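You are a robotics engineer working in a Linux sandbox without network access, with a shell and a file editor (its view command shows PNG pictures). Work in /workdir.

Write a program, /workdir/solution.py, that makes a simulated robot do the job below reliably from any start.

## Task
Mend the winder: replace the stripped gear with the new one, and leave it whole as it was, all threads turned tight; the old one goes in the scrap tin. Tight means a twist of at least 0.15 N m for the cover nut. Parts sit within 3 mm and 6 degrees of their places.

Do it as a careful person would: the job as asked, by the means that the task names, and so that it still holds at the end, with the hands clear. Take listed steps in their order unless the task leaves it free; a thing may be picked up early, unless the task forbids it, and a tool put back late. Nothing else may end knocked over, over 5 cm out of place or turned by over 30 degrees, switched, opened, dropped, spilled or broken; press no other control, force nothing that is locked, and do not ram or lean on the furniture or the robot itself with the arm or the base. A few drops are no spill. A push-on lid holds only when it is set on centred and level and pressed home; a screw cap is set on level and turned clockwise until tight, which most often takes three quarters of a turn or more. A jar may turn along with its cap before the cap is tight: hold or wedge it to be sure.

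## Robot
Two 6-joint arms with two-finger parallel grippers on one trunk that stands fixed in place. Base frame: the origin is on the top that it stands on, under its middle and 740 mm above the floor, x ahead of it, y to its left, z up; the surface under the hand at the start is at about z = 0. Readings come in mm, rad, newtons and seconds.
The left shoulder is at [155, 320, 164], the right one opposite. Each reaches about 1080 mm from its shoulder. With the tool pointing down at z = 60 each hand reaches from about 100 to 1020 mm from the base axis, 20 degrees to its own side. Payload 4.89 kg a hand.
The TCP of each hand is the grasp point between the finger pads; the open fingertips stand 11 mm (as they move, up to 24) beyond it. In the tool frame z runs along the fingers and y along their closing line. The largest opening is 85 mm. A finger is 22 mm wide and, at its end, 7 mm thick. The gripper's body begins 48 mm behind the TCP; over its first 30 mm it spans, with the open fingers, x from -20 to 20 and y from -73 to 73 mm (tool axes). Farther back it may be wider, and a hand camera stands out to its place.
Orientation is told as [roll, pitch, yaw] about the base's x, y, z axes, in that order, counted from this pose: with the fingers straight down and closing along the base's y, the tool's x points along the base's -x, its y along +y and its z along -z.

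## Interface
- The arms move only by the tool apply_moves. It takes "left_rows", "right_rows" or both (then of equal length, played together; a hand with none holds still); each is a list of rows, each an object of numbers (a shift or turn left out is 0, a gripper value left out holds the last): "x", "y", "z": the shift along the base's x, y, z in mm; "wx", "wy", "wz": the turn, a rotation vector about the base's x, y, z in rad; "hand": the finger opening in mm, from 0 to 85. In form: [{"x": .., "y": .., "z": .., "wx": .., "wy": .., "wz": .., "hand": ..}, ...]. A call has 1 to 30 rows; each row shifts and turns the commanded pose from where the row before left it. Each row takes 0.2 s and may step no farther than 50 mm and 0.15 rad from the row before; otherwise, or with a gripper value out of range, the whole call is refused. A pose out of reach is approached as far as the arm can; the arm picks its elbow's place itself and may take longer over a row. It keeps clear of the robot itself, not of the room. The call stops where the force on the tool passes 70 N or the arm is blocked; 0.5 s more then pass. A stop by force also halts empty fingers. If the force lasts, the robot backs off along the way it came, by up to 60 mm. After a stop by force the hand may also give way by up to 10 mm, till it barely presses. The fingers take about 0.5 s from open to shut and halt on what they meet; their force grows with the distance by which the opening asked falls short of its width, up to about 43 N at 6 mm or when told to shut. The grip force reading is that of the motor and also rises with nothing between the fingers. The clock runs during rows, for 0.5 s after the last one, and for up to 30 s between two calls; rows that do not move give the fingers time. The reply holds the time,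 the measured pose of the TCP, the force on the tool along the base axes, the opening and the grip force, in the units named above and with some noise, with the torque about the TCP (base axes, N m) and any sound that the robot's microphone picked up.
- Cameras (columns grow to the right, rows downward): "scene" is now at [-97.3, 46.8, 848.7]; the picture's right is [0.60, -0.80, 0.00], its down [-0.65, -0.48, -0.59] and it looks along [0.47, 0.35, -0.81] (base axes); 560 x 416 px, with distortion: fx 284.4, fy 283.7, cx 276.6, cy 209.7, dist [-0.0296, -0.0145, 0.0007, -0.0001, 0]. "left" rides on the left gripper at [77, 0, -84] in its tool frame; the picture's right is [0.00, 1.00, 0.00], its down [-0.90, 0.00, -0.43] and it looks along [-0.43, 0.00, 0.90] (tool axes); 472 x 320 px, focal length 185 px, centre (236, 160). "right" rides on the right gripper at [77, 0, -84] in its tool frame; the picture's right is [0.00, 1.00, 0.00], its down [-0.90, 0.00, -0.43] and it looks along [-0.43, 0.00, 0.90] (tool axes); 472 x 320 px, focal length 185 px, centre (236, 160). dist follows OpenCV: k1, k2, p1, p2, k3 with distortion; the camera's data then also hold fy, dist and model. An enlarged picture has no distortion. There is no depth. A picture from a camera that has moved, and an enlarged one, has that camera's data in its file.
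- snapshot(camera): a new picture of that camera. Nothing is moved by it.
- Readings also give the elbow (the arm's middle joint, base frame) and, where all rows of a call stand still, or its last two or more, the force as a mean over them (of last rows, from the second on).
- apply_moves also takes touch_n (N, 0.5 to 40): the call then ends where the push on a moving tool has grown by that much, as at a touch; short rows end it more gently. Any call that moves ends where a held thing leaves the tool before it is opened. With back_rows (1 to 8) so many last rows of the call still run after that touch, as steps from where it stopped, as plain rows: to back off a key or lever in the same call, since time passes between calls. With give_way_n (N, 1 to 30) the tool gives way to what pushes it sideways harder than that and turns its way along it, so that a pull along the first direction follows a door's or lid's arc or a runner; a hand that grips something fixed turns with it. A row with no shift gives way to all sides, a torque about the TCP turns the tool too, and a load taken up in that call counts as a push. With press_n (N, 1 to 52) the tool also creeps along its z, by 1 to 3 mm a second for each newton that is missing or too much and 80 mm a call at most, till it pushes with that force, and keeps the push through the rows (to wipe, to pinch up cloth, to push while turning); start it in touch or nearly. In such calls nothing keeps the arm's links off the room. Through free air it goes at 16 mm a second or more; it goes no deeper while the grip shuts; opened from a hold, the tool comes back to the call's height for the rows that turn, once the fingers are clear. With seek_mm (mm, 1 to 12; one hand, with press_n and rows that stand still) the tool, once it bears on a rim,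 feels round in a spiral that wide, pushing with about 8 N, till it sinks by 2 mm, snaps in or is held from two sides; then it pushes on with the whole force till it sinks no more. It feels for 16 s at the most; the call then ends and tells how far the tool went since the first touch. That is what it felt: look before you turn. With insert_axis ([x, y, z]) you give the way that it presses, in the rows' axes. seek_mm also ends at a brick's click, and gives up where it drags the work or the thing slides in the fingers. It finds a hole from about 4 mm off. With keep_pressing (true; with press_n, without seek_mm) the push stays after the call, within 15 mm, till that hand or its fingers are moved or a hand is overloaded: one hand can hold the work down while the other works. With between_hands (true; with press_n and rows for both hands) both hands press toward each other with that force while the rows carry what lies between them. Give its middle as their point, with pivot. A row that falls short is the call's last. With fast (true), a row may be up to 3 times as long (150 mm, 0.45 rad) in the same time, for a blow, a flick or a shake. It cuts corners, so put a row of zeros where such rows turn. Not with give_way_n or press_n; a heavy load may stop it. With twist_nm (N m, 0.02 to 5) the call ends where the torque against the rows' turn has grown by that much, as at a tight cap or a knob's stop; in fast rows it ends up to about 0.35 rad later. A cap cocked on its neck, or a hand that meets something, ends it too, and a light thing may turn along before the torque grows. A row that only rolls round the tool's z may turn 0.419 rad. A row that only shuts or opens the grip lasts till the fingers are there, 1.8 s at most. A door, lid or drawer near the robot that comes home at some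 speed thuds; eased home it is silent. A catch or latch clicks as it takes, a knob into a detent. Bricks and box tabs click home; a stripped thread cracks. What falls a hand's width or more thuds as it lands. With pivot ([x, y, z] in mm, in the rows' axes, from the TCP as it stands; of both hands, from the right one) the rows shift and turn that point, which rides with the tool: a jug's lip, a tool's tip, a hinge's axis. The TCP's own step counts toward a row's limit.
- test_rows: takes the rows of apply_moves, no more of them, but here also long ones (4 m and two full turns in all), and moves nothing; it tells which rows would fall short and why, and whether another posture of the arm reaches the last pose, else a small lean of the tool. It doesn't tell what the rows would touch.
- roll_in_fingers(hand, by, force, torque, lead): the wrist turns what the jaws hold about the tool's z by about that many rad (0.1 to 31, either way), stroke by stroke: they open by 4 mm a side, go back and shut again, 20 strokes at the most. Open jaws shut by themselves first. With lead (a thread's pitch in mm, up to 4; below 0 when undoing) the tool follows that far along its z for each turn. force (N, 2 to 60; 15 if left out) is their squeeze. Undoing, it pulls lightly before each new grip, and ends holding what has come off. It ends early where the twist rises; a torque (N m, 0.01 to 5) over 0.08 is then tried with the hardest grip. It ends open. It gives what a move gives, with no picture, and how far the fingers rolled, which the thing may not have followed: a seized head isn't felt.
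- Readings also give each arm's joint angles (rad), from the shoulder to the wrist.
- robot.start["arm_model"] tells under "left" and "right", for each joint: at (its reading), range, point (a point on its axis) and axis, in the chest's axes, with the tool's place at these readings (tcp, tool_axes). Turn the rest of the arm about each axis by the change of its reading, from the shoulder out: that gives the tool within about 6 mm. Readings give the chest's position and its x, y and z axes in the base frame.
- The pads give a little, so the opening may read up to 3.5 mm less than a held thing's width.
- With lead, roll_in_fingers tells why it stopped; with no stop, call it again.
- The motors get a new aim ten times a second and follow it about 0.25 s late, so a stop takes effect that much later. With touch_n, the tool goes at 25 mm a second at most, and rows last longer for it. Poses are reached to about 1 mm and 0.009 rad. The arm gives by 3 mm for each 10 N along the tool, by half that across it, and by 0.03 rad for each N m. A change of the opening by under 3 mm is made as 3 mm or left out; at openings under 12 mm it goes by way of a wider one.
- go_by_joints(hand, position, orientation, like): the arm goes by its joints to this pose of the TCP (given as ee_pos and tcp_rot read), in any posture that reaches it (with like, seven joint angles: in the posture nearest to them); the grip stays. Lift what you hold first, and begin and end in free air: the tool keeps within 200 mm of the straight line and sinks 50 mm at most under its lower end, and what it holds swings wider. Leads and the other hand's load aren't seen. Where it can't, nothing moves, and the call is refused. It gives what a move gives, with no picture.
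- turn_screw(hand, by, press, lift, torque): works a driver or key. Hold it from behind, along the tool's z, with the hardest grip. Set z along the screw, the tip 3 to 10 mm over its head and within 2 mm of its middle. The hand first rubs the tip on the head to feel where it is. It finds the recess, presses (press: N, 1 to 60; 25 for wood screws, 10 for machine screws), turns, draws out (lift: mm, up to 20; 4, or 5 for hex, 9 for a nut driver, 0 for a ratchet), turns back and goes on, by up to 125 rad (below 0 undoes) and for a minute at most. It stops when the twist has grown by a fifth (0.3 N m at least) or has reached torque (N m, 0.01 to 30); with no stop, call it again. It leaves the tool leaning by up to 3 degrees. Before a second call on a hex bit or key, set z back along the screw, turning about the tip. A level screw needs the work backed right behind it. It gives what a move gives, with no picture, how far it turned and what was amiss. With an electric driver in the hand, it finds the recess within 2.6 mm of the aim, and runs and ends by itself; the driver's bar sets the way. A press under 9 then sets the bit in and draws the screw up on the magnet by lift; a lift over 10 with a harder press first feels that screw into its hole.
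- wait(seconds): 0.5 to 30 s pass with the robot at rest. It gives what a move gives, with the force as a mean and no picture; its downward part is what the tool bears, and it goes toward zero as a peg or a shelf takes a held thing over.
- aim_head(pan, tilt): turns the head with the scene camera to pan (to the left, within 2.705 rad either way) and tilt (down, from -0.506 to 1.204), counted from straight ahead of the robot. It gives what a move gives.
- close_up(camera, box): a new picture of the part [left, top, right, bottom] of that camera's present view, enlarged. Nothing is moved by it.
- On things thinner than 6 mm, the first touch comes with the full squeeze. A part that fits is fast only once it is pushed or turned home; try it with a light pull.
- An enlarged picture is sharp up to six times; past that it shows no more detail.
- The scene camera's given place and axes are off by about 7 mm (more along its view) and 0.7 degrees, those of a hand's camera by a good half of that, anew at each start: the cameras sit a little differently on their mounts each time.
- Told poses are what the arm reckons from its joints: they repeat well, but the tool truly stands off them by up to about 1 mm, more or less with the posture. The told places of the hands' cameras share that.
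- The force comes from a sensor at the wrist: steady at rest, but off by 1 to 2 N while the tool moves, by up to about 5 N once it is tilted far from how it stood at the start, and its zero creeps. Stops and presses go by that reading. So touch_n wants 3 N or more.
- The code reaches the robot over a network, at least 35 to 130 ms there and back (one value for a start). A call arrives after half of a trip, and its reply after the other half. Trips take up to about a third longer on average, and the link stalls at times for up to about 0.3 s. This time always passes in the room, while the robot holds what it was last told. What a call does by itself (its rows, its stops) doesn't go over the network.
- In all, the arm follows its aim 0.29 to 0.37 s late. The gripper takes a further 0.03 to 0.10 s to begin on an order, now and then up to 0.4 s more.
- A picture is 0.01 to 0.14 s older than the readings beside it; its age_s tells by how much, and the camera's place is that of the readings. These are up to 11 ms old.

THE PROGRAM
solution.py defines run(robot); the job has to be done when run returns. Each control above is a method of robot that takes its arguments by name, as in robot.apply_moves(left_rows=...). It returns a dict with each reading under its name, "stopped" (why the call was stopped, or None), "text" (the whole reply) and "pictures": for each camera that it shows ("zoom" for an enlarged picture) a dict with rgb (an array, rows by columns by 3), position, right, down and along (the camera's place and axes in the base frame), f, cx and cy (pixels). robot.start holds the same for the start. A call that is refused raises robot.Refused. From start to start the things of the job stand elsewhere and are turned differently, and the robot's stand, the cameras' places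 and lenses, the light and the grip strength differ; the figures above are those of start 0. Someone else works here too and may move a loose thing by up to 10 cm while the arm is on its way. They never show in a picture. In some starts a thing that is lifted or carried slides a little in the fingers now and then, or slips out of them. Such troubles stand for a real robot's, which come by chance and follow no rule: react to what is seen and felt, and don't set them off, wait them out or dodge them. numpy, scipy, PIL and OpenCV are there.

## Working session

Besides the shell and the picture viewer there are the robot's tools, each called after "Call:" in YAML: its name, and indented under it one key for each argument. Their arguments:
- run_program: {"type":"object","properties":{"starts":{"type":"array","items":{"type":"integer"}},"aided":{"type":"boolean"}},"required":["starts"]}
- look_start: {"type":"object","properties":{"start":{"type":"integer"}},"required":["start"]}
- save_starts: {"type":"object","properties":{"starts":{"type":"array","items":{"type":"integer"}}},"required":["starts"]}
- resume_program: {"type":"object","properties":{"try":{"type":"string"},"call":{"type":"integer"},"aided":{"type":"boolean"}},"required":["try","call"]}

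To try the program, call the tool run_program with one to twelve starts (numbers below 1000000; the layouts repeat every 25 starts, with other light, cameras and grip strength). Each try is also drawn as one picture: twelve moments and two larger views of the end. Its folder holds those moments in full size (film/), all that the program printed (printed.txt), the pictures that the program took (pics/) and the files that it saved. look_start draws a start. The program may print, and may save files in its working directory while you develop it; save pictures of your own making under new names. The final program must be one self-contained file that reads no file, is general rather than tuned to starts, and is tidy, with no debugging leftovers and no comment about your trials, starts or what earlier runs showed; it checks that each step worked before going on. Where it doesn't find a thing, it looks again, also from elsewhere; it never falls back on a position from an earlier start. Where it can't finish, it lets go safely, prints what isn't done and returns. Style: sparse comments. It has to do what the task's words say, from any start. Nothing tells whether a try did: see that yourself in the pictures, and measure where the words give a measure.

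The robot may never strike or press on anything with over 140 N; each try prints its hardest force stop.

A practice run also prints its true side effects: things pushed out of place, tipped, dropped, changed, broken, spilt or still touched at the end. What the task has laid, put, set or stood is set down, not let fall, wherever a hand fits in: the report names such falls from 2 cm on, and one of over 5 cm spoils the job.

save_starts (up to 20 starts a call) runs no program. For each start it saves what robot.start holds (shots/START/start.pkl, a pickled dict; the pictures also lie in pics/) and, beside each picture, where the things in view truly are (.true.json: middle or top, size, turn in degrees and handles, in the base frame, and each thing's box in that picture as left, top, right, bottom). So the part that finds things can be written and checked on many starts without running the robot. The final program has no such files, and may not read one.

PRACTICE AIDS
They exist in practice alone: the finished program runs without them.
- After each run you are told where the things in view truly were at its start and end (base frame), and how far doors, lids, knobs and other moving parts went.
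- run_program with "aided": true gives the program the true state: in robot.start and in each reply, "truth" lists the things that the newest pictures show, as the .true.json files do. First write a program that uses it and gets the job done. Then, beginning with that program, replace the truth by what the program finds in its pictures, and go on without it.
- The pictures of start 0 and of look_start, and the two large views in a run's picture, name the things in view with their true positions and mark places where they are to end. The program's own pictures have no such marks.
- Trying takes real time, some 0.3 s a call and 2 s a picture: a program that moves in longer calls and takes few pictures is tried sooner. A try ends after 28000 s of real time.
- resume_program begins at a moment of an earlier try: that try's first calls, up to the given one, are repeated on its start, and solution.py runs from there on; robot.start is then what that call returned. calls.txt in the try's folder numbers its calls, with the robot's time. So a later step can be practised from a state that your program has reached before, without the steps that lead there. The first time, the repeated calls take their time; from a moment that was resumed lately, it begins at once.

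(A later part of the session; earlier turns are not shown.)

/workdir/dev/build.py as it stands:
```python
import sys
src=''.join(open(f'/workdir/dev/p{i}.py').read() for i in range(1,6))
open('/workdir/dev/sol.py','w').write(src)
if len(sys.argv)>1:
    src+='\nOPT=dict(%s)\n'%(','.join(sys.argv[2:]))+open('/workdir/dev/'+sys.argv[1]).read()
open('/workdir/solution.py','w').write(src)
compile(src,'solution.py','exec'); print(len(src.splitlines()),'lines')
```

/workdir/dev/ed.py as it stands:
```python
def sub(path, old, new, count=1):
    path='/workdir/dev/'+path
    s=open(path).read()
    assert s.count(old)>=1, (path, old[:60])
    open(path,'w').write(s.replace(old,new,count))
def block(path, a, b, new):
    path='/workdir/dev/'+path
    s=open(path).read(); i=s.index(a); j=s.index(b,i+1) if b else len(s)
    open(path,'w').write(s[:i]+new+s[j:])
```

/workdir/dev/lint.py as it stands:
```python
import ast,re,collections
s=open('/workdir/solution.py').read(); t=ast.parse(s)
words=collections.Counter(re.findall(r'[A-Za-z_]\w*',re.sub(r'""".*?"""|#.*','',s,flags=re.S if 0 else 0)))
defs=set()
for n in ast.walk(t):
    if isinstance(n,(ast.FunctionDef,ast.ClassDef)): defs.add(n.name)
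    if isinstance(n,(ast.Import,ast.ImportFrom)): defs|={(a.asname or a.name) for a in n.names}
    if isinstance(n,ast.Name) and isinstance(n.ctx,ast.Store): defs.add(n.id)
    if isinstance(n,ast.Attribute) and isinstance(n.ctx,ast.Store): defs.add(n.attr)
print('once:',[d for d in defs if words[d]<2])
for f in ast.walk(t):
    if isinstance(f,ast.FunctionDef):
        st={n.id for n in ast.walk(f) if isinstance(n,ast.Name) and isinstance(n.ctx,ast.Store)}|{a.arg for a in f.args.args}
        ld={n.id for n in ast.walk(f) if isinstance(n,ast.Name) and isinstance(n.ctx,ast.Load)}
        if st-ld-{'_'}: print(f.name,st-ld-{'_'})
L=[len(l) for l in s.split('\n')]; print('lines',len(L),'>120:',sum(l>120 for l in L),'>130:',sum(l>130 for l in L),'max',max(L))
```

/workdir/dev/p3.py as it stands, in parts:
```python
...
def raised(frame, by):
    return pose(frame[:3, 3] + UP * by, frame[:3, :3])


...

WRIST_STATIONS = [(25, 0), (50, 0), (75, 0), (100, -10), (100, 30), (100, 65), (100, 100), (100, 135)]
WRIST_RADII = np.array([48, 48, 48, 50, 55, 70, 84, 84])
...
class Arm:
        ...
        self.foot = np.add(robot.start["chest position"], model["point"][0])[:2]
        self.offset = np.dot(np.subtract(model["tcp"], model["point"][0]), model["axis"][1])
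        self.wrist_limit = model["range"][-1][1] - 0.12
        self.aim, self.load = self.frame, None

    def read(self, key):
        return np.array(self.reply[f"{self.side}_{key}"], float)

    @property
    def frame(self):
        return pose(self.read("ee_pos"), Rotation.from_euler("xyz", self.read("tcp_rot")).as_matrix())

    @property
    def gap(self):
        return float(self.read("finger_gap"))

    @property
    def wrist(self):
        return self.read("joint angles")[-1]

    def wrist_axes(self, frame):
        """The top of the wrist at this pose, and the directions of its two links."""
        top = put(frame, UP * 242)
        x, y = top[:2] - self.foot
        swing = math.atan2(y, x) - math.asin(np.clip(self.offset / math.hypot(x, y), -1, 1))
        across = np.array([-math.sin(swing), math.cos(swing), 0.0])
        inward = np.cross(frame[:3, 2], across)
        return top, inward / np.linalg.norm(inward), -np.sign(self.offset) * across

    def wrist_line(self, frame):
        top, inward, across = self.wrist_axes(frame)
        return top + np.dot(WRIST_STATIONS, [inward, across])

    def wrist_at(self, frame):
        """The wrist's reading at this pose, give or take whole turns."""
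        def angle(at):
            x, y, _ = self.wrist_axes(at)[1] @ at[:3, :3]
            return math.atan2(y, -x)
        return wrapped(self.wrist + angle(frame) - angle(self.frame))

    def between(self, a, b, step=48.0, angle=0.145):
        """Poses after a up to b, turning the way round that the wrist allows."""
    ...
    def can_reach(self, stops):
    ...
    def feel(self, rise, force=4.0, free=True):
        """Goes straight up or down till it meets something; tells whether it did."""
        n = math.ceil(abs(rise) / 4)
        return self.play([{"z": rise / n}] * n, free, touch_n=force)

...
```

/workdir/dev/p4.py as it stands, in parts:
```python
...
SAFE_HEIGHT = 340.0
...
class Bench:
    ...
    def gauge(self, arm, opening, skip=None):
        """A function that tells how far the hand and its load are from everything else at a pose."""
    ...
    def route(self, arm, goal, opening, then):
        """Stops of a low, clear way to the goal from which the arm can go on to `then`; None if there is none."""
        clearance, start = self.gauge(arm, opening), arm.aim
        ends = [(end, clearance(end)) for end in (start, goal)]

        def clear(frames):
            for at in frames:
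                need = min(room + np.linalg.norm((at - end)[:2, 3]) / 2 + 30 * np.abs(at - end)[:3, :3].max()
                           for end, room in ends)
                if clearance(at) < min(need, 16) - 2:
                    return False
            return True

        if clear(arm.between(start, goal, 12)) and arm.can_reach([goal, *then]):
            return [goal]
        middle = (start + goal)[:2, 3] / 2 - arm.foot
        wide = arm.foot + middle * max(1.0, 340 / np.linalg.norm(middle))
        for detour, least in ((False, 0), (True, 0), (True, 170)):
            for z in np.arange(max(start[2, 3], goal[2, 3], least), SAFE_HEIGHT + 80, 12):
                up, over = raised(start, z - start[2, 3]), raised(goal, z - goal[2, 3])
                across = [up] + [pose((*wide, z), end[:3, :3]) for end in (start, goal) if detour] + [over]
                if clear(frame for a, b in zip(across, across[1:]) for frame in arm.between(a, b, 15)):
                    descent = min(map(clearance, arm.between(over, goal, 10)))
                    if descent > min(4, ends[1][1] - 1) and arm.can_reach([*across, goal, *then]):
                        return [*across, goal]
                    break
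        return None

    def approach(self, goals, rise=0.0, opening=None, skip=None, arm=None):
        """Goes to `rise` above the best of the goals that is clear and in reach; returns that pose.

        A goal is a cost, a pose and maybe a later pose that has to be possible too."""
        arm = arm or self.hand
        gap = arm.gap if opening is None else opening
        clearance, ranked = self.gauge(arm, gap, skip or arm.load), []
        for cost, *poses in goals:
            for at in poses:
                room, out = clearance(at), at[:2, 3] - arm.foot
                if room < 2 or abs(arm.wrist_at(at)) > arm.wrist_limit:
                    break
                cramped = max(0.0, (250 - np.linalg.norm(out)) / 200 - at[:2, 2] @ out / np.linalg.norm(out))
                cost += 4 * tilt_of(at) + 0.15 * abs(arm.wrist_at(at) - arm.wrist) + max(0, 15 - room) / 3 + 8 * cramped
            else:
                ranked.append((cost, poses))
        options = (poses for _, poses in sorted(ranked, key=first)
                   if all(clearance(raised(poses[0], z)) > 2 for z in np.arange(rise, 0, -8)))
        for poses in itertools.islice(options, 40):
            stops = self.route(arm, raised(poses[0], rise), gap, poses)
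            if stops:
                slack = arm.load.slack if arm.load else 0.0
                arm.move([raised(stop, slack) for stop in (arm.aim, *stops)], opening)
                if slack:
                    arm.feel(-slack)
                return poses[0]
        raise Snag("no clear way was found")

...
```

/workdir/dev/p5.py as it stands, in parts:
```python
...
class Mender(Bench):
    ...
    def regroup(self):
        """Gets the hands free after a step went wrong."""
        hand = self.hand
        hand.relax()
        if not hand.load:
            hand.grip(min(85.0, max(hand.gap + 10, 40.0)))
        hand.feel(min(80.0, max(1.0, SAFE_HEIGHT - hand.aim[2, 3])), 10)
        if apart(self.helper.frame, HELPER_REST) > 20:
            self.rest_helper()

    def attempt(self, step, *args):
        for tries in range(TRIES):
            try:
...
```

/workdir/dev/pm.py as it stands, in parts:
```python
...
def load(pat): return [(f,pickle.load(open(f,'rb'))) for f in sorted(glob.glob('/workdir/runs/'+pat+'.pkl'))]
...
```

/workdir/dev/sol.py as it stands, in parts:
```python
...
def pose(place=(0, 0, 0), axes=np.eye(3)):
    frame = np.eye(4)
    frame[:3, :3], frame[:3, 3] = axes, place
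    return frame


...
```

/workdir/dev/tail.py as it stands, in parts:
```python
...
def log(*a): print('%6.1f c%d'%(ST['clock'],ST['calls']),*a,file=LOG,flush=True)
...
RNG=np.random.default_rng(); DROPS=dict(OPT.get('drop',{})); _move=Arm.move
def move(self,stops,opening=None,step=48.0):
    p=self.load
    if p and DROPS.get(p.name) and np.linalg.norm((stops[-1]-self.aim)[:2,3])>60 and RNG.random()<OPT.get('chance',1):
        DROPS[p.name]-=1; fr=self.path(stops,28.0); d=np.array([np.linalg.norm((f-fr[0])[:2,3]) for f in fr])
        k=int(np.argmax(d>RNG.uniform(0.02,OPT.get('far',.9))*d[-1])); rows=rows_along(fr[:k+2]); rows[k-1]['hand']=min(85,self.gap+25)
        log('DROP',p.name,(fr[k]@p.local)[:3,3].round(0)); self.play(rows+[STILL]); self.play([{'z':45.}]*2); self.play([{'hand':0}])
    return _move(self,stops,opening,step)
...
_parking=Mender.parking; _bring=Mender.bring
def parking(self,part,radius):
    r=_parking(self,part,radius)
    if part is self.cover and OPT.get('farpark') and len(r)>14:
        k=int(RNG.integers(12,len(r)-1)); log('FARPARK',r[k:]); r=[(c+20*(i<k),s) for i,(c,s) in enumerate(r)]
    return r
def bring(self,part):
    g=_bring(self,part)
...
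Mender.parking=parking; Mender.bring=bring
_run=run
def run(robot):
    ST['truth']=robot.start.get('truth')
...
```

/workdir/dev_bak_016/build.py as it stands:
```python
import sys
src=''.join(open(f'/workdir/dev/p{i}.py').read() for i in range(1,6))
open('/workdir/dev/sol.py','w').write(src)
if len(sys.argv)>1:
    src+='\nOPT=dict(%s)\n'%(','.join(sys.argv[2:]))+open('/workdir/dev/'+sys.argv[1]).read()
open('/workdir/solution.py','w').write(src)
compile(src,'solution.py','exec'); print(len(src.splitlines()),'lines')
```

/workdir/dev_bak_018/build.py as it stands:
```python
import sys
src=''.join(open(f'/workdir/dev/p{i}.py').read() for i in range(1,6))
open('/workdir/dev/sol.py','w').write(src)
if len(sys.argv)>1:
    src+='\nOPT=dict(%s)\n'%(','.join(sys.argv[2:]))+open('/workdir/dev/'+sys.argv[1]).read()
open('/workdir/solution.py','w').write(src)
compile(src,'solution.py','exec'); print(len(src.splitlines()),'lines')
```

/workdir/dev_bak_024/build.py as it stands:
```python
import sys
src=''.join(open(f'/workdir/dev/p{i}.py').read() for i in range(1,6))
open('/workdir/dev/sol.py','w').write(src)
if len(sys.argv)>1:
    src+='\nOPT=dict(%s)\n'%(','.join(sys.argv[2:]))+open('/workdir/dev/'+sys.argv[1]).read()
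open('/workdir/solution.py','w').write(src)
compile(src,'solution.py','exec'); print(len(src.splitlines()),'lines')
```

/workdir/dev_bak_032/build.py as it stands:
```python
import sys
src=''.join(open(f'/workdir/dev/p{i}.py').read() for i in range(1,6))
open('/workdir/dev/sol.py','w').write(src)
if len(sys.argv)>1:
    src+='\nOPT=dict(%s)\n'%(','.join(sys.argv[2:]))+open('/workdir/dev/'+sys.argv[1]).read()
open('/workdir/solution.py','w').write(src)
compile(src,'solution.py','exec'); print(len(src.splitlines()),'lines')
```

```bash
cd /workdir/dev; python3 build.py; cd ../runs/035_start158; awk '/STEP 10 /,0' log.txt | grep -v "^ *[0-9.]* c[0-9]* *> " | sed -n 12,75p | cut -c1-230
```

```text
1687 lines
 578.9 c364       mv l 1  p [428.7, -8.6, 87.5] [0.0, -0.002, -1.578] F [-0.3, -0.3, 0.5] Mz 0.0 g 30.4  
 578.9 c364   < close_on core  at [428.   -8.8   0. ] y-1 t0 ERR [-1.   0.2  0. ] true y0 t0  
 580.6 c365       mv l 5 {'touch_n': 8} p [428.6, -9.1, 107.4] [0.0, -0.002, -1.578] F [0.2, -0.6, -0.7] Mz -0.01 g 30.4  
 580.6 c365   < take core  at [428.6  -9.2  56.4] y-1 t0 ERR [-0.4 -0.2 56.4] true y0 t0  
 585.2 c367       mv l 18  p [309.3, 291.9, 155.6] [-0.003, 0.0, -1.579] F [-0.3, -0.2, -0.2] Mz -0.01 g 30.4  
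 587.1 c368       mv l 8 {'touch_n': 4.0} p [309.9, 291.8, 140.8] [-0.003, 0.0, -1.579] F [-0.3, -1.2, 1.0] Mz -0.01 g 30.4  row 6 (left hand): the force on the tool changed by as much as w 
 587.1 c369     view 74
 587.1 c369     < sight winder True at [308.3 251.    0. ] y-0 t0 ERR [-1.8  0.5  0.5] true y0 t0 [(1.0, 0.18)] 
 587.1 c370     view 75
 587.1 c370     < check_hold core False at [309.8 291.3  53.1] y-1 t0 ERR [-0.1  0.   0.1] true y0 t0 [(0.98, 0.59), (0.98, 0.58), (0.98, 0.58)] d [  0.51   0.12 -36.71] [0.  0.2 0. ]
 587.1 c371     view 76
 587.1 c371     < check_hold core True at [309.8 291.2  53.1] y-1 t0 ERR [-0.1 -0.1  0.1] true y0 t0 [(1.0, 0.58)] d [0.09 0.04 0.  ] [0.  0.1 0. ]
 587.1 c372 DROP core [418.  16. 118.]
 592.3 c373       mv l 17  p [428.5, -7.2, 205.0] [0.004, -0.009, -1.58] F [-0.5, -0.2, 0.5] Mz 0.0 g 56.0  ['heard: thud']
 593.4 c374       mv l 2  p [428.6, -7.7, 295.6] [0.004, -0.009, -1.58] F [-0.8, -0.7, -0.7] Mz -0.03 g 56.0  
 594.8 c375       mv l 1  p [428.6, -7.7, 295.4] [0.004, -0.009, -1.58] F [-1.0, -0.8, -0.1] Mz -0.02 g 0.0  
 594.8 c375 SNAG Setback: the core left the fingers.
 595.9 c376       mv l 2  p [428.6, -7.7, 295.4] [0.004, -0.009, -1.58] F [-0.8, -0.3, -0.4] Mz -0.02 g 0.0  
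 597.3 c377       mv l 1  p [428.6, -7.7, 295.4] [0.004, -0.009, -1.58] F [-0.5, -0.3, -0.3] Mz -0.03 g 39.9  
 600.4 c378       mv l 12 {'touch_n': 10} p [428.5, -7.3, 339.9] [0.004, -0.009, -1.58] F [-0.2, -0.8, -0.6] Mz -0.01 g 39.9  
 602.4 c380       mv l 5  p [468.7, 59.0, 200.0] [-0.001, 0.0, -2.095] F [0.2, -0.8, 0.5] Mz 0.0 g 85.0  
 602.4 c381     view 77
 606.6 c383       mv l 16  p [350.6, -8.2, 200.3] [-0.005, -0.002, 0.003] F [0.2, -0.4, 0.5] Mz 0.0 g 85.0  
 606.6 c384     view 78
 610.9 c386       mv l 16  p [468.8, -77.4, 200.0] [0.004, 0.002, 2.098] F [-0.1, -0.3, 0.0] Mz -0.01 g 85.0  
 610.9 c387     view 79
 610.9 c387     < sight winder False at [308.3 251.    0. ] y-0 t0 ERR [-1.8  0.5  0.5] true y0 t0 [(0.39, 0.58)] 
 610.9 c387       sil 2 0.86 [ 414. -122.   21.] t101 n 3
 610.9 c387       sil 2 0.87 [ 413. -122.   21.] t101 n 3
 613.8 c389       mv l 4  p [434.1, -156.8, 151.4] [-0.007, -0.002, 2.098] F [-0.1, -0.4, 0.4] Mz 0.02 g 85.0  
 613.8 c390     view 80
 618.1 c392       mv l 16  p [372.3, -121.9, 151.1] [0.0, 0.002, 0.002] F [-0.4, 0.0, 0.4] Mz -0.01 g 85.0  
 618.1 c393     view 81
 622.4 c395       mv l 16  p [433.6, -87.8, 151.5] [-0.002, 0.0, -2.101] F [-1.3, -0.3, 0.4] Mz 0.0 g 85.0  
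 622.4 c396     view 82
 622.4 c396       sil 3 0.91 [ 414. -123.   21.] t101 n 3
 622.4 c396   < examine core True at [414.  -85.2  28.5] y-89 t101 ERR [-0.6  0.5  0.2] true y181 t101  
 622.4 c396   < hunt core True at [414.  -85.2  28.5] y-89 t101 ERR [-0.6  0.5  0.2] true y181 t101  
 622.4 c396   < locate core  at [414.  -85.2  28.5] y-89 t101 ERR [-0.6  0.5  0.2] true y181 t101  
 622.4 c397       test left hand would fall short: row 3 (row 3: the arm would meet the other arm; short by 19.0 mm and 0.262 rad; another posture of the
 622.4 c398       test left hand would fall short: row 2, 3, 4, 5 (row 2: the arm would meet the other arm; short by 5.0 mm and 0.105 rad; another postur
 622.4 c399       test left hand would fall short: row 3, 4, 5, 6, 7 (row 3: the arm would meet the other arm; short by 0.0 mm and 0.087 rad; another pos
 622.4 c400       test left hand would fall short: row 4, 5, 6, 7, 8 (row 4: the arm would meet the other arm; short by 0.0 mm and 0.07 rad; another post
 622.4 c401       test left hand would fall short: row 3, 4 (row 3: the arm would meet the other arm; short by 26.0 mm and 0.384 rad; another posture of 
 622.4 c402       test left hand would fall short: row 2, 3, 4, 5 (row 2: the arm would meet the other arm; short by 9.0 mm and 0.209 rad; another postur
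 622.4 c403       test left hand would fall short: row 3, 4, 5, 6, 7 (row 3: the arm would meet the other arm; short by 0.0 mm and 0.209 rad; another pos
 622.4 c404       test left hand would fall short: row 4, 5, 6, 7, 8 (row 4: the arm would meet the other arm; short by 0.0 mm and 0.192 rad; another pos
 622.4 c405       test left hand would fall short: row 3 (row 3: the arm would meet the other arm; short by 10.0 mm and 0.122 rad; another posture of the
 622.4 c406       test left hand would fall short: row 3, 4, 5 (row 3: the arm would meet the other arm; short by 18.0 mm and 0.314 rad; another posture 
 622.4 c407       test left hand would fall short: row 4, 5, 6 (row 4: the arm would meet the other arm; short by 0.0 mm and 0.244 rad; another posture o
 622.4 c408       test left hand would fall short: row 5, 6, 7, 8 (row 5: the arm would meet the other arm; short by 0.0 mm and 0.262 rad; another postur
 622.4 c409       test left hand would fall short: row 8 (row 8: the arm would meet the other arm; short by 8.0 mm and 0.419 rad; another posture of the 
 622.4 c410       test left hand would fall short: row 6, 7, 8, 9, 10 (row 6: the arm would meet the other arm; short by 5.0 mm and 0.332 rad; another po
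 622.4 c411       test left hand would fall short: row 8, 9, 10, 11, 12 (row 8: the arm would meet the other arm; short by 0.0 mm and 0.454 rad; another 
 622.4 c412       test left hand would fall short: row 8, 9, 10, 11, 12, 13 (row 8: the arm would meet the other arm; short by 0.0 mm and 0.087 rad; anot
 622.4 c413       test left hand would fall short: row 7, 8, 9 (row 7: the arm would meet the other arm; short by 8.0 mm and 0.419 rad; another posture o
 622.4 c414       test left hand would fall short: row 5, 6, 7, 8, 9, 10 (row 5: the arm would meet the other arm; short by 3.0 mm and 0.227 rad; another
 622.4 c415       test left hand would fall short: row 6, 7, 8, 9, 10, 11, 12 (row 6: the arm would meet the other arm; short by 0.0 mm and 0.105 rad; an
 622.4 c416       test left hand would fall short: row 7, 8, 9, 10, 11, 12, 13 (row 7: the arm would meet the other arm; short by 0.0 mm and 0.105 rad; a
 631.2 c418       mv l 12  p [419.0, -137.3, 97.6] [-0.611, 0.941, -2.025] F [-3.0, -3.5, 0.4] Mz -0.48 g 52.1  
 632.3 c419       mv l 2  p [418.9, -137.0, 97.2] [-0.615, 0.941, -2.027] F [-2.9, -3.6, -0.1] Mz -0.48 g 52.1  
 633.5 c420       mv l 2  p [418.6, -136.3, 97.1] [-0.618, 0.943, -2.028] F [-2.5, -3.5, 0.5] Mz -0.42 g 52.1  
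 634.4 c421       mv l 2  p [417.8, -135.3, 97.0] [-0.611, 0.951, -2.023] F [-2.6, -3.7, 0.8] Mz -0.44 g 52.1  ['left hand out of reach, approached as far as the arm can: row 1 (row 1: joint 3 at its end (1 is at the shoulder); sh
 638.4 c422       mv l 16 {'touch_n': 5} p [418.1, -135.8, 32.6] [-0.612, 0.951, -2.023] F [-2.7, -3.4, 1.0] Mz -0.44 g 52.1  
```

```bash
cd /workdir/runs/035_start158; awk '/STEP 10 /,0' log.txt | grep -v "test left" | awk '/c421 /,0' | cut -c1-330 | head -42; grep -h "heard: pop" -B3 -A3 log.txt | head -1 >/dev/null; grep -c "test left" log.txt; awk '/c423 /,0' log.txt | grep "test left" | sed 's/.*(row [0-9]*: //; s/;.*//' | sort | uniq -c
```

```text
 634.4 c421       mv l 2  p [417.8, -135.3, 97.0] [-0.611, 0.951, -2.023] F [-2.6, -3.7, 0.8] Mz -0.44 g 52.1  ['left hand out of reach, approached as far as the arm can: row 1 (row 1: joint 3 at its end (1 is at the shoulder); short by 3.0 mm and 0.017 rad)']
 638.4 c422       mv l 16 {'touch_n': 5} p [418.1, -135.8, 32.6] [-0.612, 0.951, -2.023] F [-2.7, -3.4, 1.0] Mz -0.44 g 52.1  
 639.5 c423       mv l 2  p [419.8, -138.8, 32.5] [-0.637, 0.962, -2.044] F [-2.8, -3.5, 1.2] Mz -0.45 g 52.1  
 640.9 c424       mv l 1  p [419.7, -138.7, 32.5] [-0.637, 0.962, -2.044] F [-2.6, -4.1, 1.3] Mz -0.44 g 32.5  
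 640.9 c424   < close_on core  at [414.  -85.2  28.5] y-110 t101 ERR [-0.6  0.5  0.2] true y181 t101  
 642.2 c425       mv l 3 {'touch_n': 8} p [420.1, -138.7, 42.3] [-0.637, 0.962, -2.044] F [-2.3, -3.0, 0.0] Mz -0.4 g 32.5  
 644.1 c426       mv l 5 {'touch_n': 8} p [419.0, -137.3, 62.3] [-0.637, 0.962, -2.044] F [-2.8, -3.2, -0.3] Mz -0.46 g 32.5  
 644.1 c426   < pick_up core  at [413.5 -83.8  58.3] y-110 t101 ERR [-1.2  1.9 29.9] true y181 t101  
 644.1 c426   > park core
 655.3 c491       mv l 20  p [418.7, -136.7, 69.2] [-0.639, 0.962, -2.044] F [-2.7, -3.8, 0.1] Mz -0.48 g 32.5  ['left hand out of reach, approached as far as the arm can: row 1 (row 1: joint 3 at its end (1 is at the shoulder); short by 8.0 mm and 0.0 rad)']
 655.3 c491 SNAG Setback: the left arm did not get where it was sent.
 656.5 c492       mv l 2  p [418.7, -136.8, 69.3] [-0.639, 0.962, -2.044] F [-2.2, -3.8, 0.4] Mz -0.42 g 32.5  
 658.6 c493       mv l 20 {'touch_n': 10} p [418.1, -134.8, 93.5] [-0.63, 0.958, -2.038] F [-2.5, -4.2, 0.2] Mz -0.46 g 32.5  ['left hand out of reach, approached as far as the arm can: row 7 (row 7: joint 3 at its end (1 is at the shoulder); short by 5.0 mm and 0.0 rad)']
 658.6 c493   > bring core
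 658.6 c493   > park core
 660.1 c495       mv l 16  p [417.2, -132.9, 107.5] [-0.627, 0.957, -2.037] F [-2.4, -3.7, 0.1] Mz -0.41 g 32.5  ['left hand out of reach, approached as far as the arm can: row 2 (row 2: joint 3 at its end (1 is at the shoulder); short by 15.0 mm and 0.0 rad)']
 660.1 c495 SNAG Setback: the left arm did not get where it was sent.
 661.2 c496       mv l 2  p [417.2, -132.9, 107.3] [-0.627, 0.957, -2.037] F [-2.7, -3.0, -0.3] Mz -0.43 g 32.5  
 663.0 c497       mv l 20 {'touch_n': 10} p [415.9, -130.7, 122.7] [-0.625, 0.957, -2.035] F [-2.5, -3.1, -0.3] Mz -0.43 g 32.5  ['left hand out of reach, approached as far as the arm can: row 5 (row 5: joint 3 at its end (1 is at the shoulder); short by 5.0 mm and 0.0 rad)']
 663.0 c497   > bring core
 663.0 c497   > park core
 664.2 c499       mv l 16  p [415.3, -129.9, 132.5] [-0.613, 0.951, -2.026] F [-2.8, -3.0, 0.2] Mz -0.47 g 32.5  ['left hand out of reach, approached as far as the arm can: row 1 (row 1: the arm would meet the other arm; short by 5.0 mm and 0.0 rad)']
 664.2 c499 SNAG Setback: the left arm did not get where it was sent.
 665.4 c500       mv l 2  p [415.4, -130.1, 132.7] [-0.613, 0.951, -2.025] F [-2.6, -3.3, -0.3] Mz -0.46 g 32.5  
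 666.5 c501       mv l 20 {'touch_n': 10} p [415.4, -129.6, 135.4] [-0.613, 0.951, -2.025] F [-2.5, -3.3, 0.2] Mz -0.43 g 32.5  ['left hand out of reach, approached as far as the arm can: row 2 (row 2: the arm would meet the other arm; short by 4.0 mm and 0.0 rad)']
 666.5 c501   > bring core
 666.5 c501   > park core
 667.7 c503       mv l 16  p [415.4, -129.6, 135.4] [-0.613, 0.951, -2.025] F [-2.3, -3.5, 0.4] Mz -0.41 g 32.5  ['left hand out of reach, approached as far as the arm can: row 1 (row 1: the arm would meet the other arm; short by 14.0 mm and 0.0 rad)']
 667.7 c503 SNAG Setback: the left arm did not get where it was sent.
 668.9 c504       mv l 2  p [415.3, -129.6, 135.4] [-0.613, 0.951, -2.025] F [-2.6, -3.5, 0.0] Mz -0.45 g 32.5  
 669.8 c505       mv l 20 {'touch_n': 10} p [415.3, -129.6, 135.4] [-0.613, 0.951, -2.025] F [-2.3, -3.4, 0.3] Mz -0.41 g 32.5  ['left hand out of reach, approached as far as the arm can: row 1 (row 1: the arm would meet the other arm; short by 4.0 mm and 0.0 rad)']
 669.8 c505   > bring core
 669.8 c505   > park core
 671.1 c507       mv l 16  p [415.4, -129.6, 135.4] [-0.613, 0.951, -2.025] F [-2.7, -3.4, 0.2] Mz -0.46 g 32.5  ['left hand out of reach, approached as far as the arm can: row 1 (row 1: the arm would meet the other arm; short by 14.0 mm and 0.0 rad)']
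 671.1 c507 SNAG Setback: the left arm did not get where it was sent.
 672.3 c508       mv l 2  p [415.4, -129.6, 135.4] [-0.613, 0.951, -2.025] F [-2.7, -3.2, 0.3] Mz -0.45 g 32.5  
 673.2 c509       mv l 20 {'touch_n': 10} p [415.4, -129.6, 135.4] [-0.613, 0.951, -2.025] F [-2.4, -3.5, 0.1] Mz -0.42 g 32.5  ['left hand out of reach, approached as far as the arm can: row 1 (row 1: the arm would meet the other arm; short by 4.0 mm and 0.0 rad)']
 673.2 c509   > bring core
 673.2 c509   > park core
 674.5 c511       mv l 16  p [415.3, -129.6, 135.4] [-0.613, 0.951, -2.025] F [-2.4, -3.5, 0.1] Mz -0.43 g 32.5  ['left hand out of reach, approached as far as the arm can: row 1 (row 1: the arm would meet the other arm; short by 14.0 mm and 0.0 rad)']
 674.5 c511 SNAG Setback: the left arm did not get where it was sent.
 675.6 c512       mv l 2  p [415.4, -129.6, 135.4] [-0.613, 0.951, -2.025] F [-2.5, -3.4, 0.1] Mz -0.43 g 32.5  
83
     63 joint 3 at its end (1 is at the shoulder)
```

View /workdir/runs/035_start158/film.png

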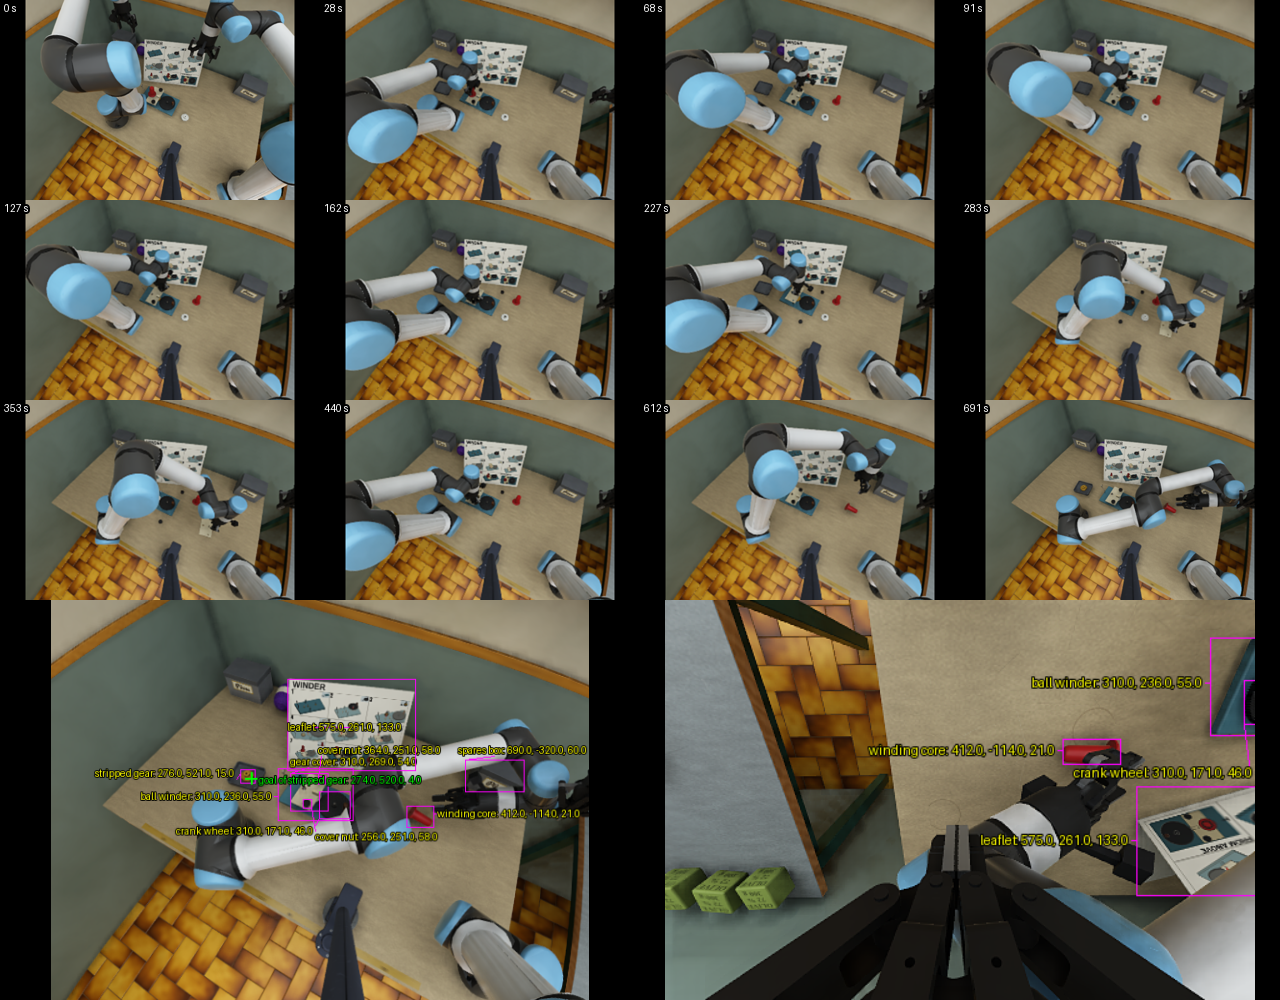

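```bash
cd /workdir; grep "^==" all_truth.txt | cut -c1-70; cd runs/035_start160; grep -n "SNAG" log.txt | cut -c1-100; awk '/STEP 8 /,/did not catch/' log.txt | grep -v "test left" | tail -16 | cut -c1-200
```

```text
== 0 [436.9, 591.6, 370.9] [472.1, 50.1, 290.1] [0.642, 0.937]
== 1 [533.6, 598.9, 380.2] [475.4, 1.4, 297.9] [0.756, 1.11]
== 2 [384.3, 456.4, 361.6] [383.9, 55.5, 336.7] [0.538, 1.037]
== 3 [379.2, 564.7, 358.1] [384.9, 52.4, 390.7] [0.515, 1.009]
== 4 [390.0, 490.2, 373.5] [465.6, 91.3, 307.8] [0.534, 1.127]
== 5 [448.8, 616.7, 301.5] [474.3, -13.4, 394.6] [0.232, 1.096]
== 6 [485.6, 508.2, 294.0] [471.0, 55.4, 293.2] [0.634, 1.108]
== 7 [541.4, 571.0, 333.4] [387.1, 35.7, 343.9] [0.398, 1.091]
== 8 [437.3, 677.5, 307.0] [474.2, 27.3, 299.4] [0.82, 1.201]
== 9 [388.1, 602.9, 330.3] [466.7, 87.0, 265.6] [0.754, 1.025]
== 10 [460.7, 482.8, 347.8] [387.0, 34.0, 383.0] [0.869, 1.168]
== 11 [380.4, 478.9, 354.9] [387.3, 33.6, 320.1] [0.469, 1.023]
== 12 [459.1, 536.3, 319.1] [386.6, 40.0, 316.8] [0.518, 1.1]
== 13 [416.5, 471.2, 324.6] [387.4, 33.6, 366.8] [0.492, 1.148]
== 14 [463.8, 492.7, 305.4] [474.1, 25.2, 293.0] [0.588, 1.042]
== 15 [335.0, 496.6, 352.2] [380.9, 74.0, 364.6] [0.73, 0.89]
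== 16 [377.8, 526.2, 286.8] [384.0, 58.7, 302.9] [0.407, 1.089]
== 17 [419.5, 488.3, 329.4] [386.4, 40.3, 377.5] [0.581, 1.037]
== 18 [396.6, 507.9, 298.1] [385.5, 48.2, 295.4] [0.567, 0.976]
== 19 [488.6, 504.5, 365.6] [558.6, 48.7, 314.1] [0.463, 1.175]
== 20 [402.0, 507.9, 320.9] [388.5, 8.0, 341.3] [0.417, 1.082]
== 21 [427.3, 495.8, 355.6] [387.0, 41.9, 337.2] [0.579, 1.164]
== 22 [373.8, 525.4, 342.2] [474.5, 10.6, 337.1] [0.515, 1.068]
== 23 [501.0, 562.7, 302.4] [386.5, 38.8, 315.6] [0.469, 1.084]
== 24 [416.6, 580.8, 319.8] [386.0, 42.2, 342.7] [0.826, 1.133]
345: 324.5 c236 SNAG Setback: the cover left the fingers.
487: 437.6 c339 SNAG Setback: the nut did not catch its thread.
720: 714.0 c518 SNAG Setback: the core left the fingers.
 418.9 c326       mv l 2  p [204.7, 249.9, 84.5] [0.0, 0.007, 2.699] F [-1.0, 0.5, 6.1] Mz -0.01 g 25.6  
 420.0 c327       mv l 2  p [204.7, 249.9, 84.5] [0.0, 0.009, 2.699] F [0.8, 0.2, 0.3] Mz 0.0 g 25.6  
 421.0 c328       mv l 1  p [204.7, 249.8, 86.5] [0.0, 0.009, 2.699] F [0.5, 0.1, 0.2] Mz -0.01 g 25.6  
 422.1 c329       mv l 2  p [204.6, 249.8, 87.2] [0.0, 0.009, 2.689] F [0.4, 0.3, 0.2] Mz 0.0 g 25.6  
 423.3 c330       mv l 3 {'touch_n': 4.0} p [204.7, 249.7, 84.5] [0.0, 0.009, 2.689] F [0.6, 0.2, 1.2] Mz -0.01 g 25.6  row 3 (left hand): the force on the tool changed by as much as w 
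 424.4 c331       mv l 2  p [204.7, 249.7, 84.5] [0.0, 0.007, 2.689] F [-0.2, 0.5, 3.7] Mz 0.0 g 25.6  
 425.6 c332       mv l 2  p [205.1, 249.8, 84.5] [0.002, 0.007, 2.689] F [-1.8, 0.8, 7.0] Mz 0.0 g 25.6  
 426.7 c333       mv l 2  p [205.1, 249.8, 84.5] [0.0, 0.009, 2.689] F [0.4, 0.2, 0.8] Mz -0.01 g 25.6  
 427.6 c334       mv l 1  p [205.6, 250.7, 86.5] [0.0, 0.009, 2.689] F [0.5, -0.1, 0.1] Mz 0.0 g 25.6  
 428.8 c335       mv l 2  p [204.5, 250.8, 87.4] [0.007, 0.004, 2.698] F [0.9, -0.2, 0.1] Mz 0.0 g 25.6  
 430.0 c336       mv l 3 {'touch_n': 4.0} p [204.7, 250.7, 84.3] [0.007, 0.004, 2.698] F [0.9, 0.6, 0.5] Mz 0.0 g 25.6  row 3 (left hand): the force on the tool changed by as much as w 
 430.0 c336   < offer nut  at [204.7 250.5  56.1] y-166 t0 ERR [ -1.2   1.6 -10.9] true y56 t0  
 430.9 c337       mv l 1  p [204.7, 250.7, 84.3] [0.007, 0.004, 2.698] F [0.1, 0.7, 3.0] Mz 0.0 g 25.6  
 436.6 c338       mv l 25  p [205.8, 249.8, 84.4] [0.007, -0.002, 0.485] F [0.9, 0.8, 3.5] Mz 0.01 g 25.6  
 437.6 c339       mv l 1 {'touch_n': 5} p [205.8, 249.2, 86.6] [0.007, 0.0, 0.485] F [0.4, 0.2, 0.0] Mz 0.0 g 25.6  
 437.6 c339 SNAG Setback: the nut did not catch its thread.
```

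```bash
cd /workdir/runs/035_start160; awk '/STEP 8 /,/c326 /' log.txt | grep -v "test left" | tail -22 | cut -c1-190; echo ...; awk '/did not catch/,/STEP 9 /' log.txt | grep -A9 "check_hold nut" | grep -v "test left" | tail -10 | cut -c1-190; awk '/did not catch/,/STEP 9 /' log.txt | grep -A8 "> offer" | cut -c1-150
```

```text
 401.2 c297   < line_up nut  at [138.7  49.9   0. ] y128 t0 ERR [-0.3 -0.1  0. ] true y56 t0  
 401.2 c297   > close_on nut
 403.3 c298       mv l 7 {'touch_n': 5} p [139.1, 50.2, 28.4] [0.003, -0.004, 1.57] F [-0.1, -0.2, -0.2] Mz 0.02 g 46.1  
 404.4 c299       mv l 1  p [139.1, 50.2, 28.2] [0.003, -0.004, 1.57] F [0.2, -0.2, 0.0] Mz 0.01 g 26.6  
 404.4 c299   < close_on nut  at [138.7  49.9   0. ] y128 t0 ERR [-0.3 -0.1  0. ] true y56 t0  
 406.2 c300       mv l 5 {'touch_n': 8} p [138.7, 50.5, 48.4] [0.003, -0.004, 1.57] F [0.6, -0.3, -0.4] Mz -0.01 g 26.6  
 406.2 c300   < take nut  at [138.6  50.2  20.2] y128 t0 ERR [-0.4  0.2 20.2] true y56 t0  
 410.0 c302       mv l 14  p [204.4, 249.3, 104.9] [0.003, -0.004, 1.57] F [0.9, 0.3, 0.2] Mz 0.02 g 26.6  
 411.3 c303       mv l 3 {'touch_n': 4.0} p [205.8, 249.0, 95.0] [0.003, -0.004, 1.57] F [0.6, 0.1, 0.3] Mz 0.01 g 26.6  
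 411.3 c304     view 65
 411.3 c304     < sight winder True at [258.9 250.    0. ] y0 t0 ERR [-1.1  0.5  0.5] true y0 t0 [(0.93, 0.39)] 
 411.3 c305     view 66
 411.3 c305     < check_hold nut True at [205.8 249.1  66.8] y129 t1 ERR [-0.2  0.  -0.2] true y56 t0 [(0.76, 0.56), (0.74, 0.56), (0.74, 0.56)] d [ 0.45 -0.05  0.  ] [ 0.  -0.6  0.5]
 411.3 c305   < bring nut  at [205.8 249.1  66.8] y129 t1 ERR [-0.2  0.  -0.2] true y56 t0  
 411.3 c305   > sweep 
 411.3 c321   < sweep  [np.float64(0.6956699999999993), np.float64(2.9043300000000003)]   
 414.2 c322       mv l 3  p [205.9, 249.1, 94.9] [0.004, -0.004, 2.681] F [0.4, 0.2, -0.2] Mz 0.01 g 26.6  
 414.2 c322   > offer nut
 415.3 c323       mv l 2  p [203.9, 250.1, 88.6] [0.0, 0.009, 2.699] F [0.3, 0.2, -0.1] Mz 0.0 g 26.6  
 416.6 c324       mv l 4 {'touch_n': 4.0} p [204.5, 249.9, 84.5] [0.0, 0.007, 2.699] F [0.4, -0.2, 1.0] Mz -0.01 g 25.6  row 4 (left hand): the force on the tool changed by as much as w 
 417.8 c325       mv l 2  p [204.6, 249.9, 84.5] [0.0, 0.007, 2.699] F [-0.1, 0.5, 3.3] Mz -0.01 g 25.6  
 418.9 c326       mv l 2  p [204.7, 249.9, 84.5] [0.0, 0.007, 2.699] F [-1.0, 0.5, 6.1] Mz -0.01 g 25.6  
...
 450.2 c346       mv l 7 {'touch_n': 4.0} p [141.6, 50.4, 29.3] [0.003, 0.0, 0.485] F [0.9, 0.5, 0.9] Mz 0.0 g 25.6  row 7 (left hand): the force on the tool changed by as much as w 
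 451.3 c347       mv l 1  p [141.6, 50.4, 29.3] [0.003, 0.0, 0.485] F [0.9, 0.4, 0.5] Mz 0.01 g 40.0  
 452.6 c348       mv l 3  p [141.5, 50.8, 57.9] [0.003, 0.0, 0.485] F [1.1, 0.1, -0.4] Mz -0.01 g 40.0  
 452.6 c348   < set_down nut  at [139.2  49.3   0. ] y45 t0 ERR [ -63.8 -198.7 -138. ] true y9 t8  
 452.6 c349     view 68
 452.6 c349     < sight nut True at [137.1  48.2   0. ] y46 t0 ERR [0.1 0.2 0. ] true y9 t0 [(0.84, 1.0)] 
--
 497.6 c381     < check_hold nut True at [204.5 250.   67.2] y50 t0 ERR [ 0.5 -0.1  0.2] true y14 t0 [(0.73, 0.57), (0.72, 0.58), (0.72, 0.57)] d [-0.03 -0.08  0.  ] [-0.  -0.5 -0.5]
 497.6 c381   < bring nut  at [204.5 250.   67.2] y50 t0 ERR [ 0.5 -0.1  0.2] true y14 t0  
 497.6 c381   > sweep 
 500.4 c398   > offer nut
 501.6 c399       mv l 2  p [205.2, 250.2, 89.2] [-0.005, 0.01, 2.691] F [0.4, -0.4, 0.3] Mz 0.01 g 26.6  
 502.9 c400       mv l 4 {'touch_n': 4.0} p [204.8, 249.7, 82.9] [-0.003, 0.009, 2.691] F [0.4, 0.3, 0.0] Mz 0.0 g 26.6  row 4 (left hand): the force 
 502.9 c400   < offer nut  at [205.  249.8  54.5] y113 t0 ERR [  1.   -0.2 -12.5] true y14 t0  
 503.9 c401       mv l 1  p [204.8, 249.7, 82.9] [-0.005, 0.009, 2.691] F [-0.2, 0.7, 2.8] Mz 0.01 g 26.6  
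 509.6 c402       mv l 25  p [204.7, 249.8, 82.5] [-0.002, 0.007, 0.487] F [0.3, -0.6, 2.8] Mz 0.04 g 26.6  
 510.7 c403       mv l 1 {'touch_n': 5} p [204.6, 249.8, 82.5] [-0.002, 0.007, 0.485] F [1.0, -0.9, -0.5] Mz 0.05 g 26.6  row 1 (left hand): the force
 511.8 c404       mv l 1  p [204.6, 249.8, 82.5] [-0.002, 0.007, 0.485] F [1.0, -0.6, -0.5] Mz 0.01 g 33.5  
 513.8 c405       mv l 6  p [204.8, 249.8, 82.4] [-0.002, 0.007, 2.693] F [0.3, 0.0, 0.5] Mz 0.01 g 33.5  
```

```bash
cd /workdir/dev; python3 - <<'E'
from ed import *
sub('p3.py','''    def wrist_line(self, frame):''','''    def allows(self, frame):
        """Whether the pose leaves the wrist within its range and the elbow well bent."""
        stretch = np.linalg.norm(self.wrist_axes(frame)[0][:2] - self.foot)
        return abs(self.wrist_at(frame)) <= self.wrist_limit and stretch < STRETCH

    def wrist_line(self, frame):''')
sub('p3.py','''WRIST_STATIONS = [''','''STRETCH = 780.0
WRIST_STATIONS = [''')
sub('p3.py','''    def wrist_axes(self, frame):''','''    @property
    def slack(self):
        return self.load.slack if self.load else 0.0

    def carrying(self, stops):
        """The way through the stops, raised by the load's slack."""
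        return [raised(stop, self.slack) for stop in (self.aim, *stops)]

    def wrist_axes(self, frame):''')
sub('p4.py','if room < 2 or abs(arm.wrist_at(at)) > arm.wrist_limit:','if room < 2 or not arm.allows(at):')
sub('p4.py','''        if clear(arm.between(start, goal, 12)) and arm.can_reach([goal, *then]):''','''        if clear(arm.between(start, goal, 12)) and arm.can_reach([*arm.carrying([goal]), *then]):''')
sub('p4.py','arm.can_reach([*across, goal, *then])','arm.can_reach([*arm.carrying([*across, goal]), *then])')
sub('p4.py','''                slack = arm.load.slack if arm.load else 0.0
                arm.move([raised(stop, slack) for stop in (arm.aim, *stops)], opening)
                if slack:
                    arm.feel(-slack)
''','''                arm.move(arm.carrying(stops), opening)
                if arm.slack:
                    arm.feel(-arm.slack)
''')
sub('p5.py','''        hand.feel(min(80.0, max(1.0, SAFE_HEIGHT - hand.aim[2, 3])), 10)
''','''        hand.feel(min(80.0, max(1.0, SAFE_HEIGHT - hand.aim[2, 3])), 10)
        if "out of reach" in hand.reply["text"] and self.table:
            inward = pose((*(hand.foot - hand.aim[:2, 3]) / 6, 0)) @ hand.aim
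            if min(map(self.gauge(hand, hand.gap), hand.between(hand.aim, inward, 12))) > 4:
                hand.move([inward])
''')
sub('tail.py',"if part is self.cover and OPT.get('farpark') and len(r)>14:\n        k=int(RNG.integers(12,len(r)-1)); log('FARPARK',r[k:]); r=[(c+20*(i<k),s) for i,(c,s) in enumerate(r)]",
"if part is self.cover and OPT.get('farpark') and len(r)>14:\n        k=int(RNG.integers(12,len(r)-1)); log('FARPARK',r[k:]); r=[(c+20*(i<k),s) for i,(c,s) in enumerate(r)]\n    if part is self.core and OPT.get('farcore') and not ST.get('fc'):\n        ST['fc']=1; r=[(0,np.array([RNG.uniform(330,430),RNG.uniform(-130,-60)]))]; r=[q for q in r if np.linalg.norm(q[1]-self.new.frame[:2,3])>110] or _parking(self,part,radius)")
sub('tail.py',"_run=run\n","if RNG.random()<OPT.get('stretch',0): STRETCH=2000; log('STRETCH')\n_run=run\n")
sub('tail.py',"RNG.uniform(0.02,OPT.get('far',.9))*d[-1]))","(RNG.uniform(0.02,OPT.get('far',.9)) if not OPT.get('farcore') else RNG.uniform(.75,.95) if fr[-1][1,3]<fr[0][1,3] else RNG.uniform(.05,.3))*d[-1]))")
sub('tail.py',"rows[k-1]['hand']=min(85,self.gap+25)","rows[k-1]['hand']=min(85,self.gap+25); rows=[dict(z=45.)]*int(OPT.get('farcore',0))+rows")
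E
python3 build.py; python3 lint.py; grep -n "def route" -A3 p4.py; sed -n '/def pull_core/,/try:/p' p5.py | tail -4; grep -n "self.approach(" p4.py p5.py | cut -c1-140
```

```text
1704 lines
once: ['run']
lines 1705 >120: 0 >130: 0 max 120
112:    def route(self, arm, goal, opening, then):
113-        """Stops of a low, clear way to the goal from which the arm can go on to `then`; None if there is none."""
114-        clearance, start = self.gauge(arm, opening), arm.aim
115-        ends = [(end, clearance(end)) for end in (start, goal)]
        press = self.cover.frame @ pose((0, -4, 27), turn((0.72, 0, 0))) @ flat(0, 0, fingertip(0))
        back = raised(press, 12) @ flat(0, 0, 90)
        self.approach([(0, back)], opening=0, arm=helper)
        try:
p4.py:172:        self.approach(goals, opening=None if self.hand.load else 85)
p4.py:186:                self.approach(goals, opening=85)
p5.py:67:                goal = self.approach(goals, rise, min(85.0, width + spare), part)
p5.py:96:        self.approach(goals, 12, 0, part)
p5.py:118:            goal = self.approach(self.grasps(part), rise, part.width + 20, part)
p5.py:214:        self.approach([(0, back)], opening=0, arm=helper)
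p5.py:238:            self.approach([(0, HELPER_REST)], arm=helper)
p5.py:336:        self.set_down(part, self.approach(goals, 16), 0.0)
p5.py:365:            goal = self.approach(goals, 36)
p5.py:417:            goal = self.approach(zip(np.abs(turns) * (6.0 if part is self.core else 0.5), goals), part.entry + 10)
```

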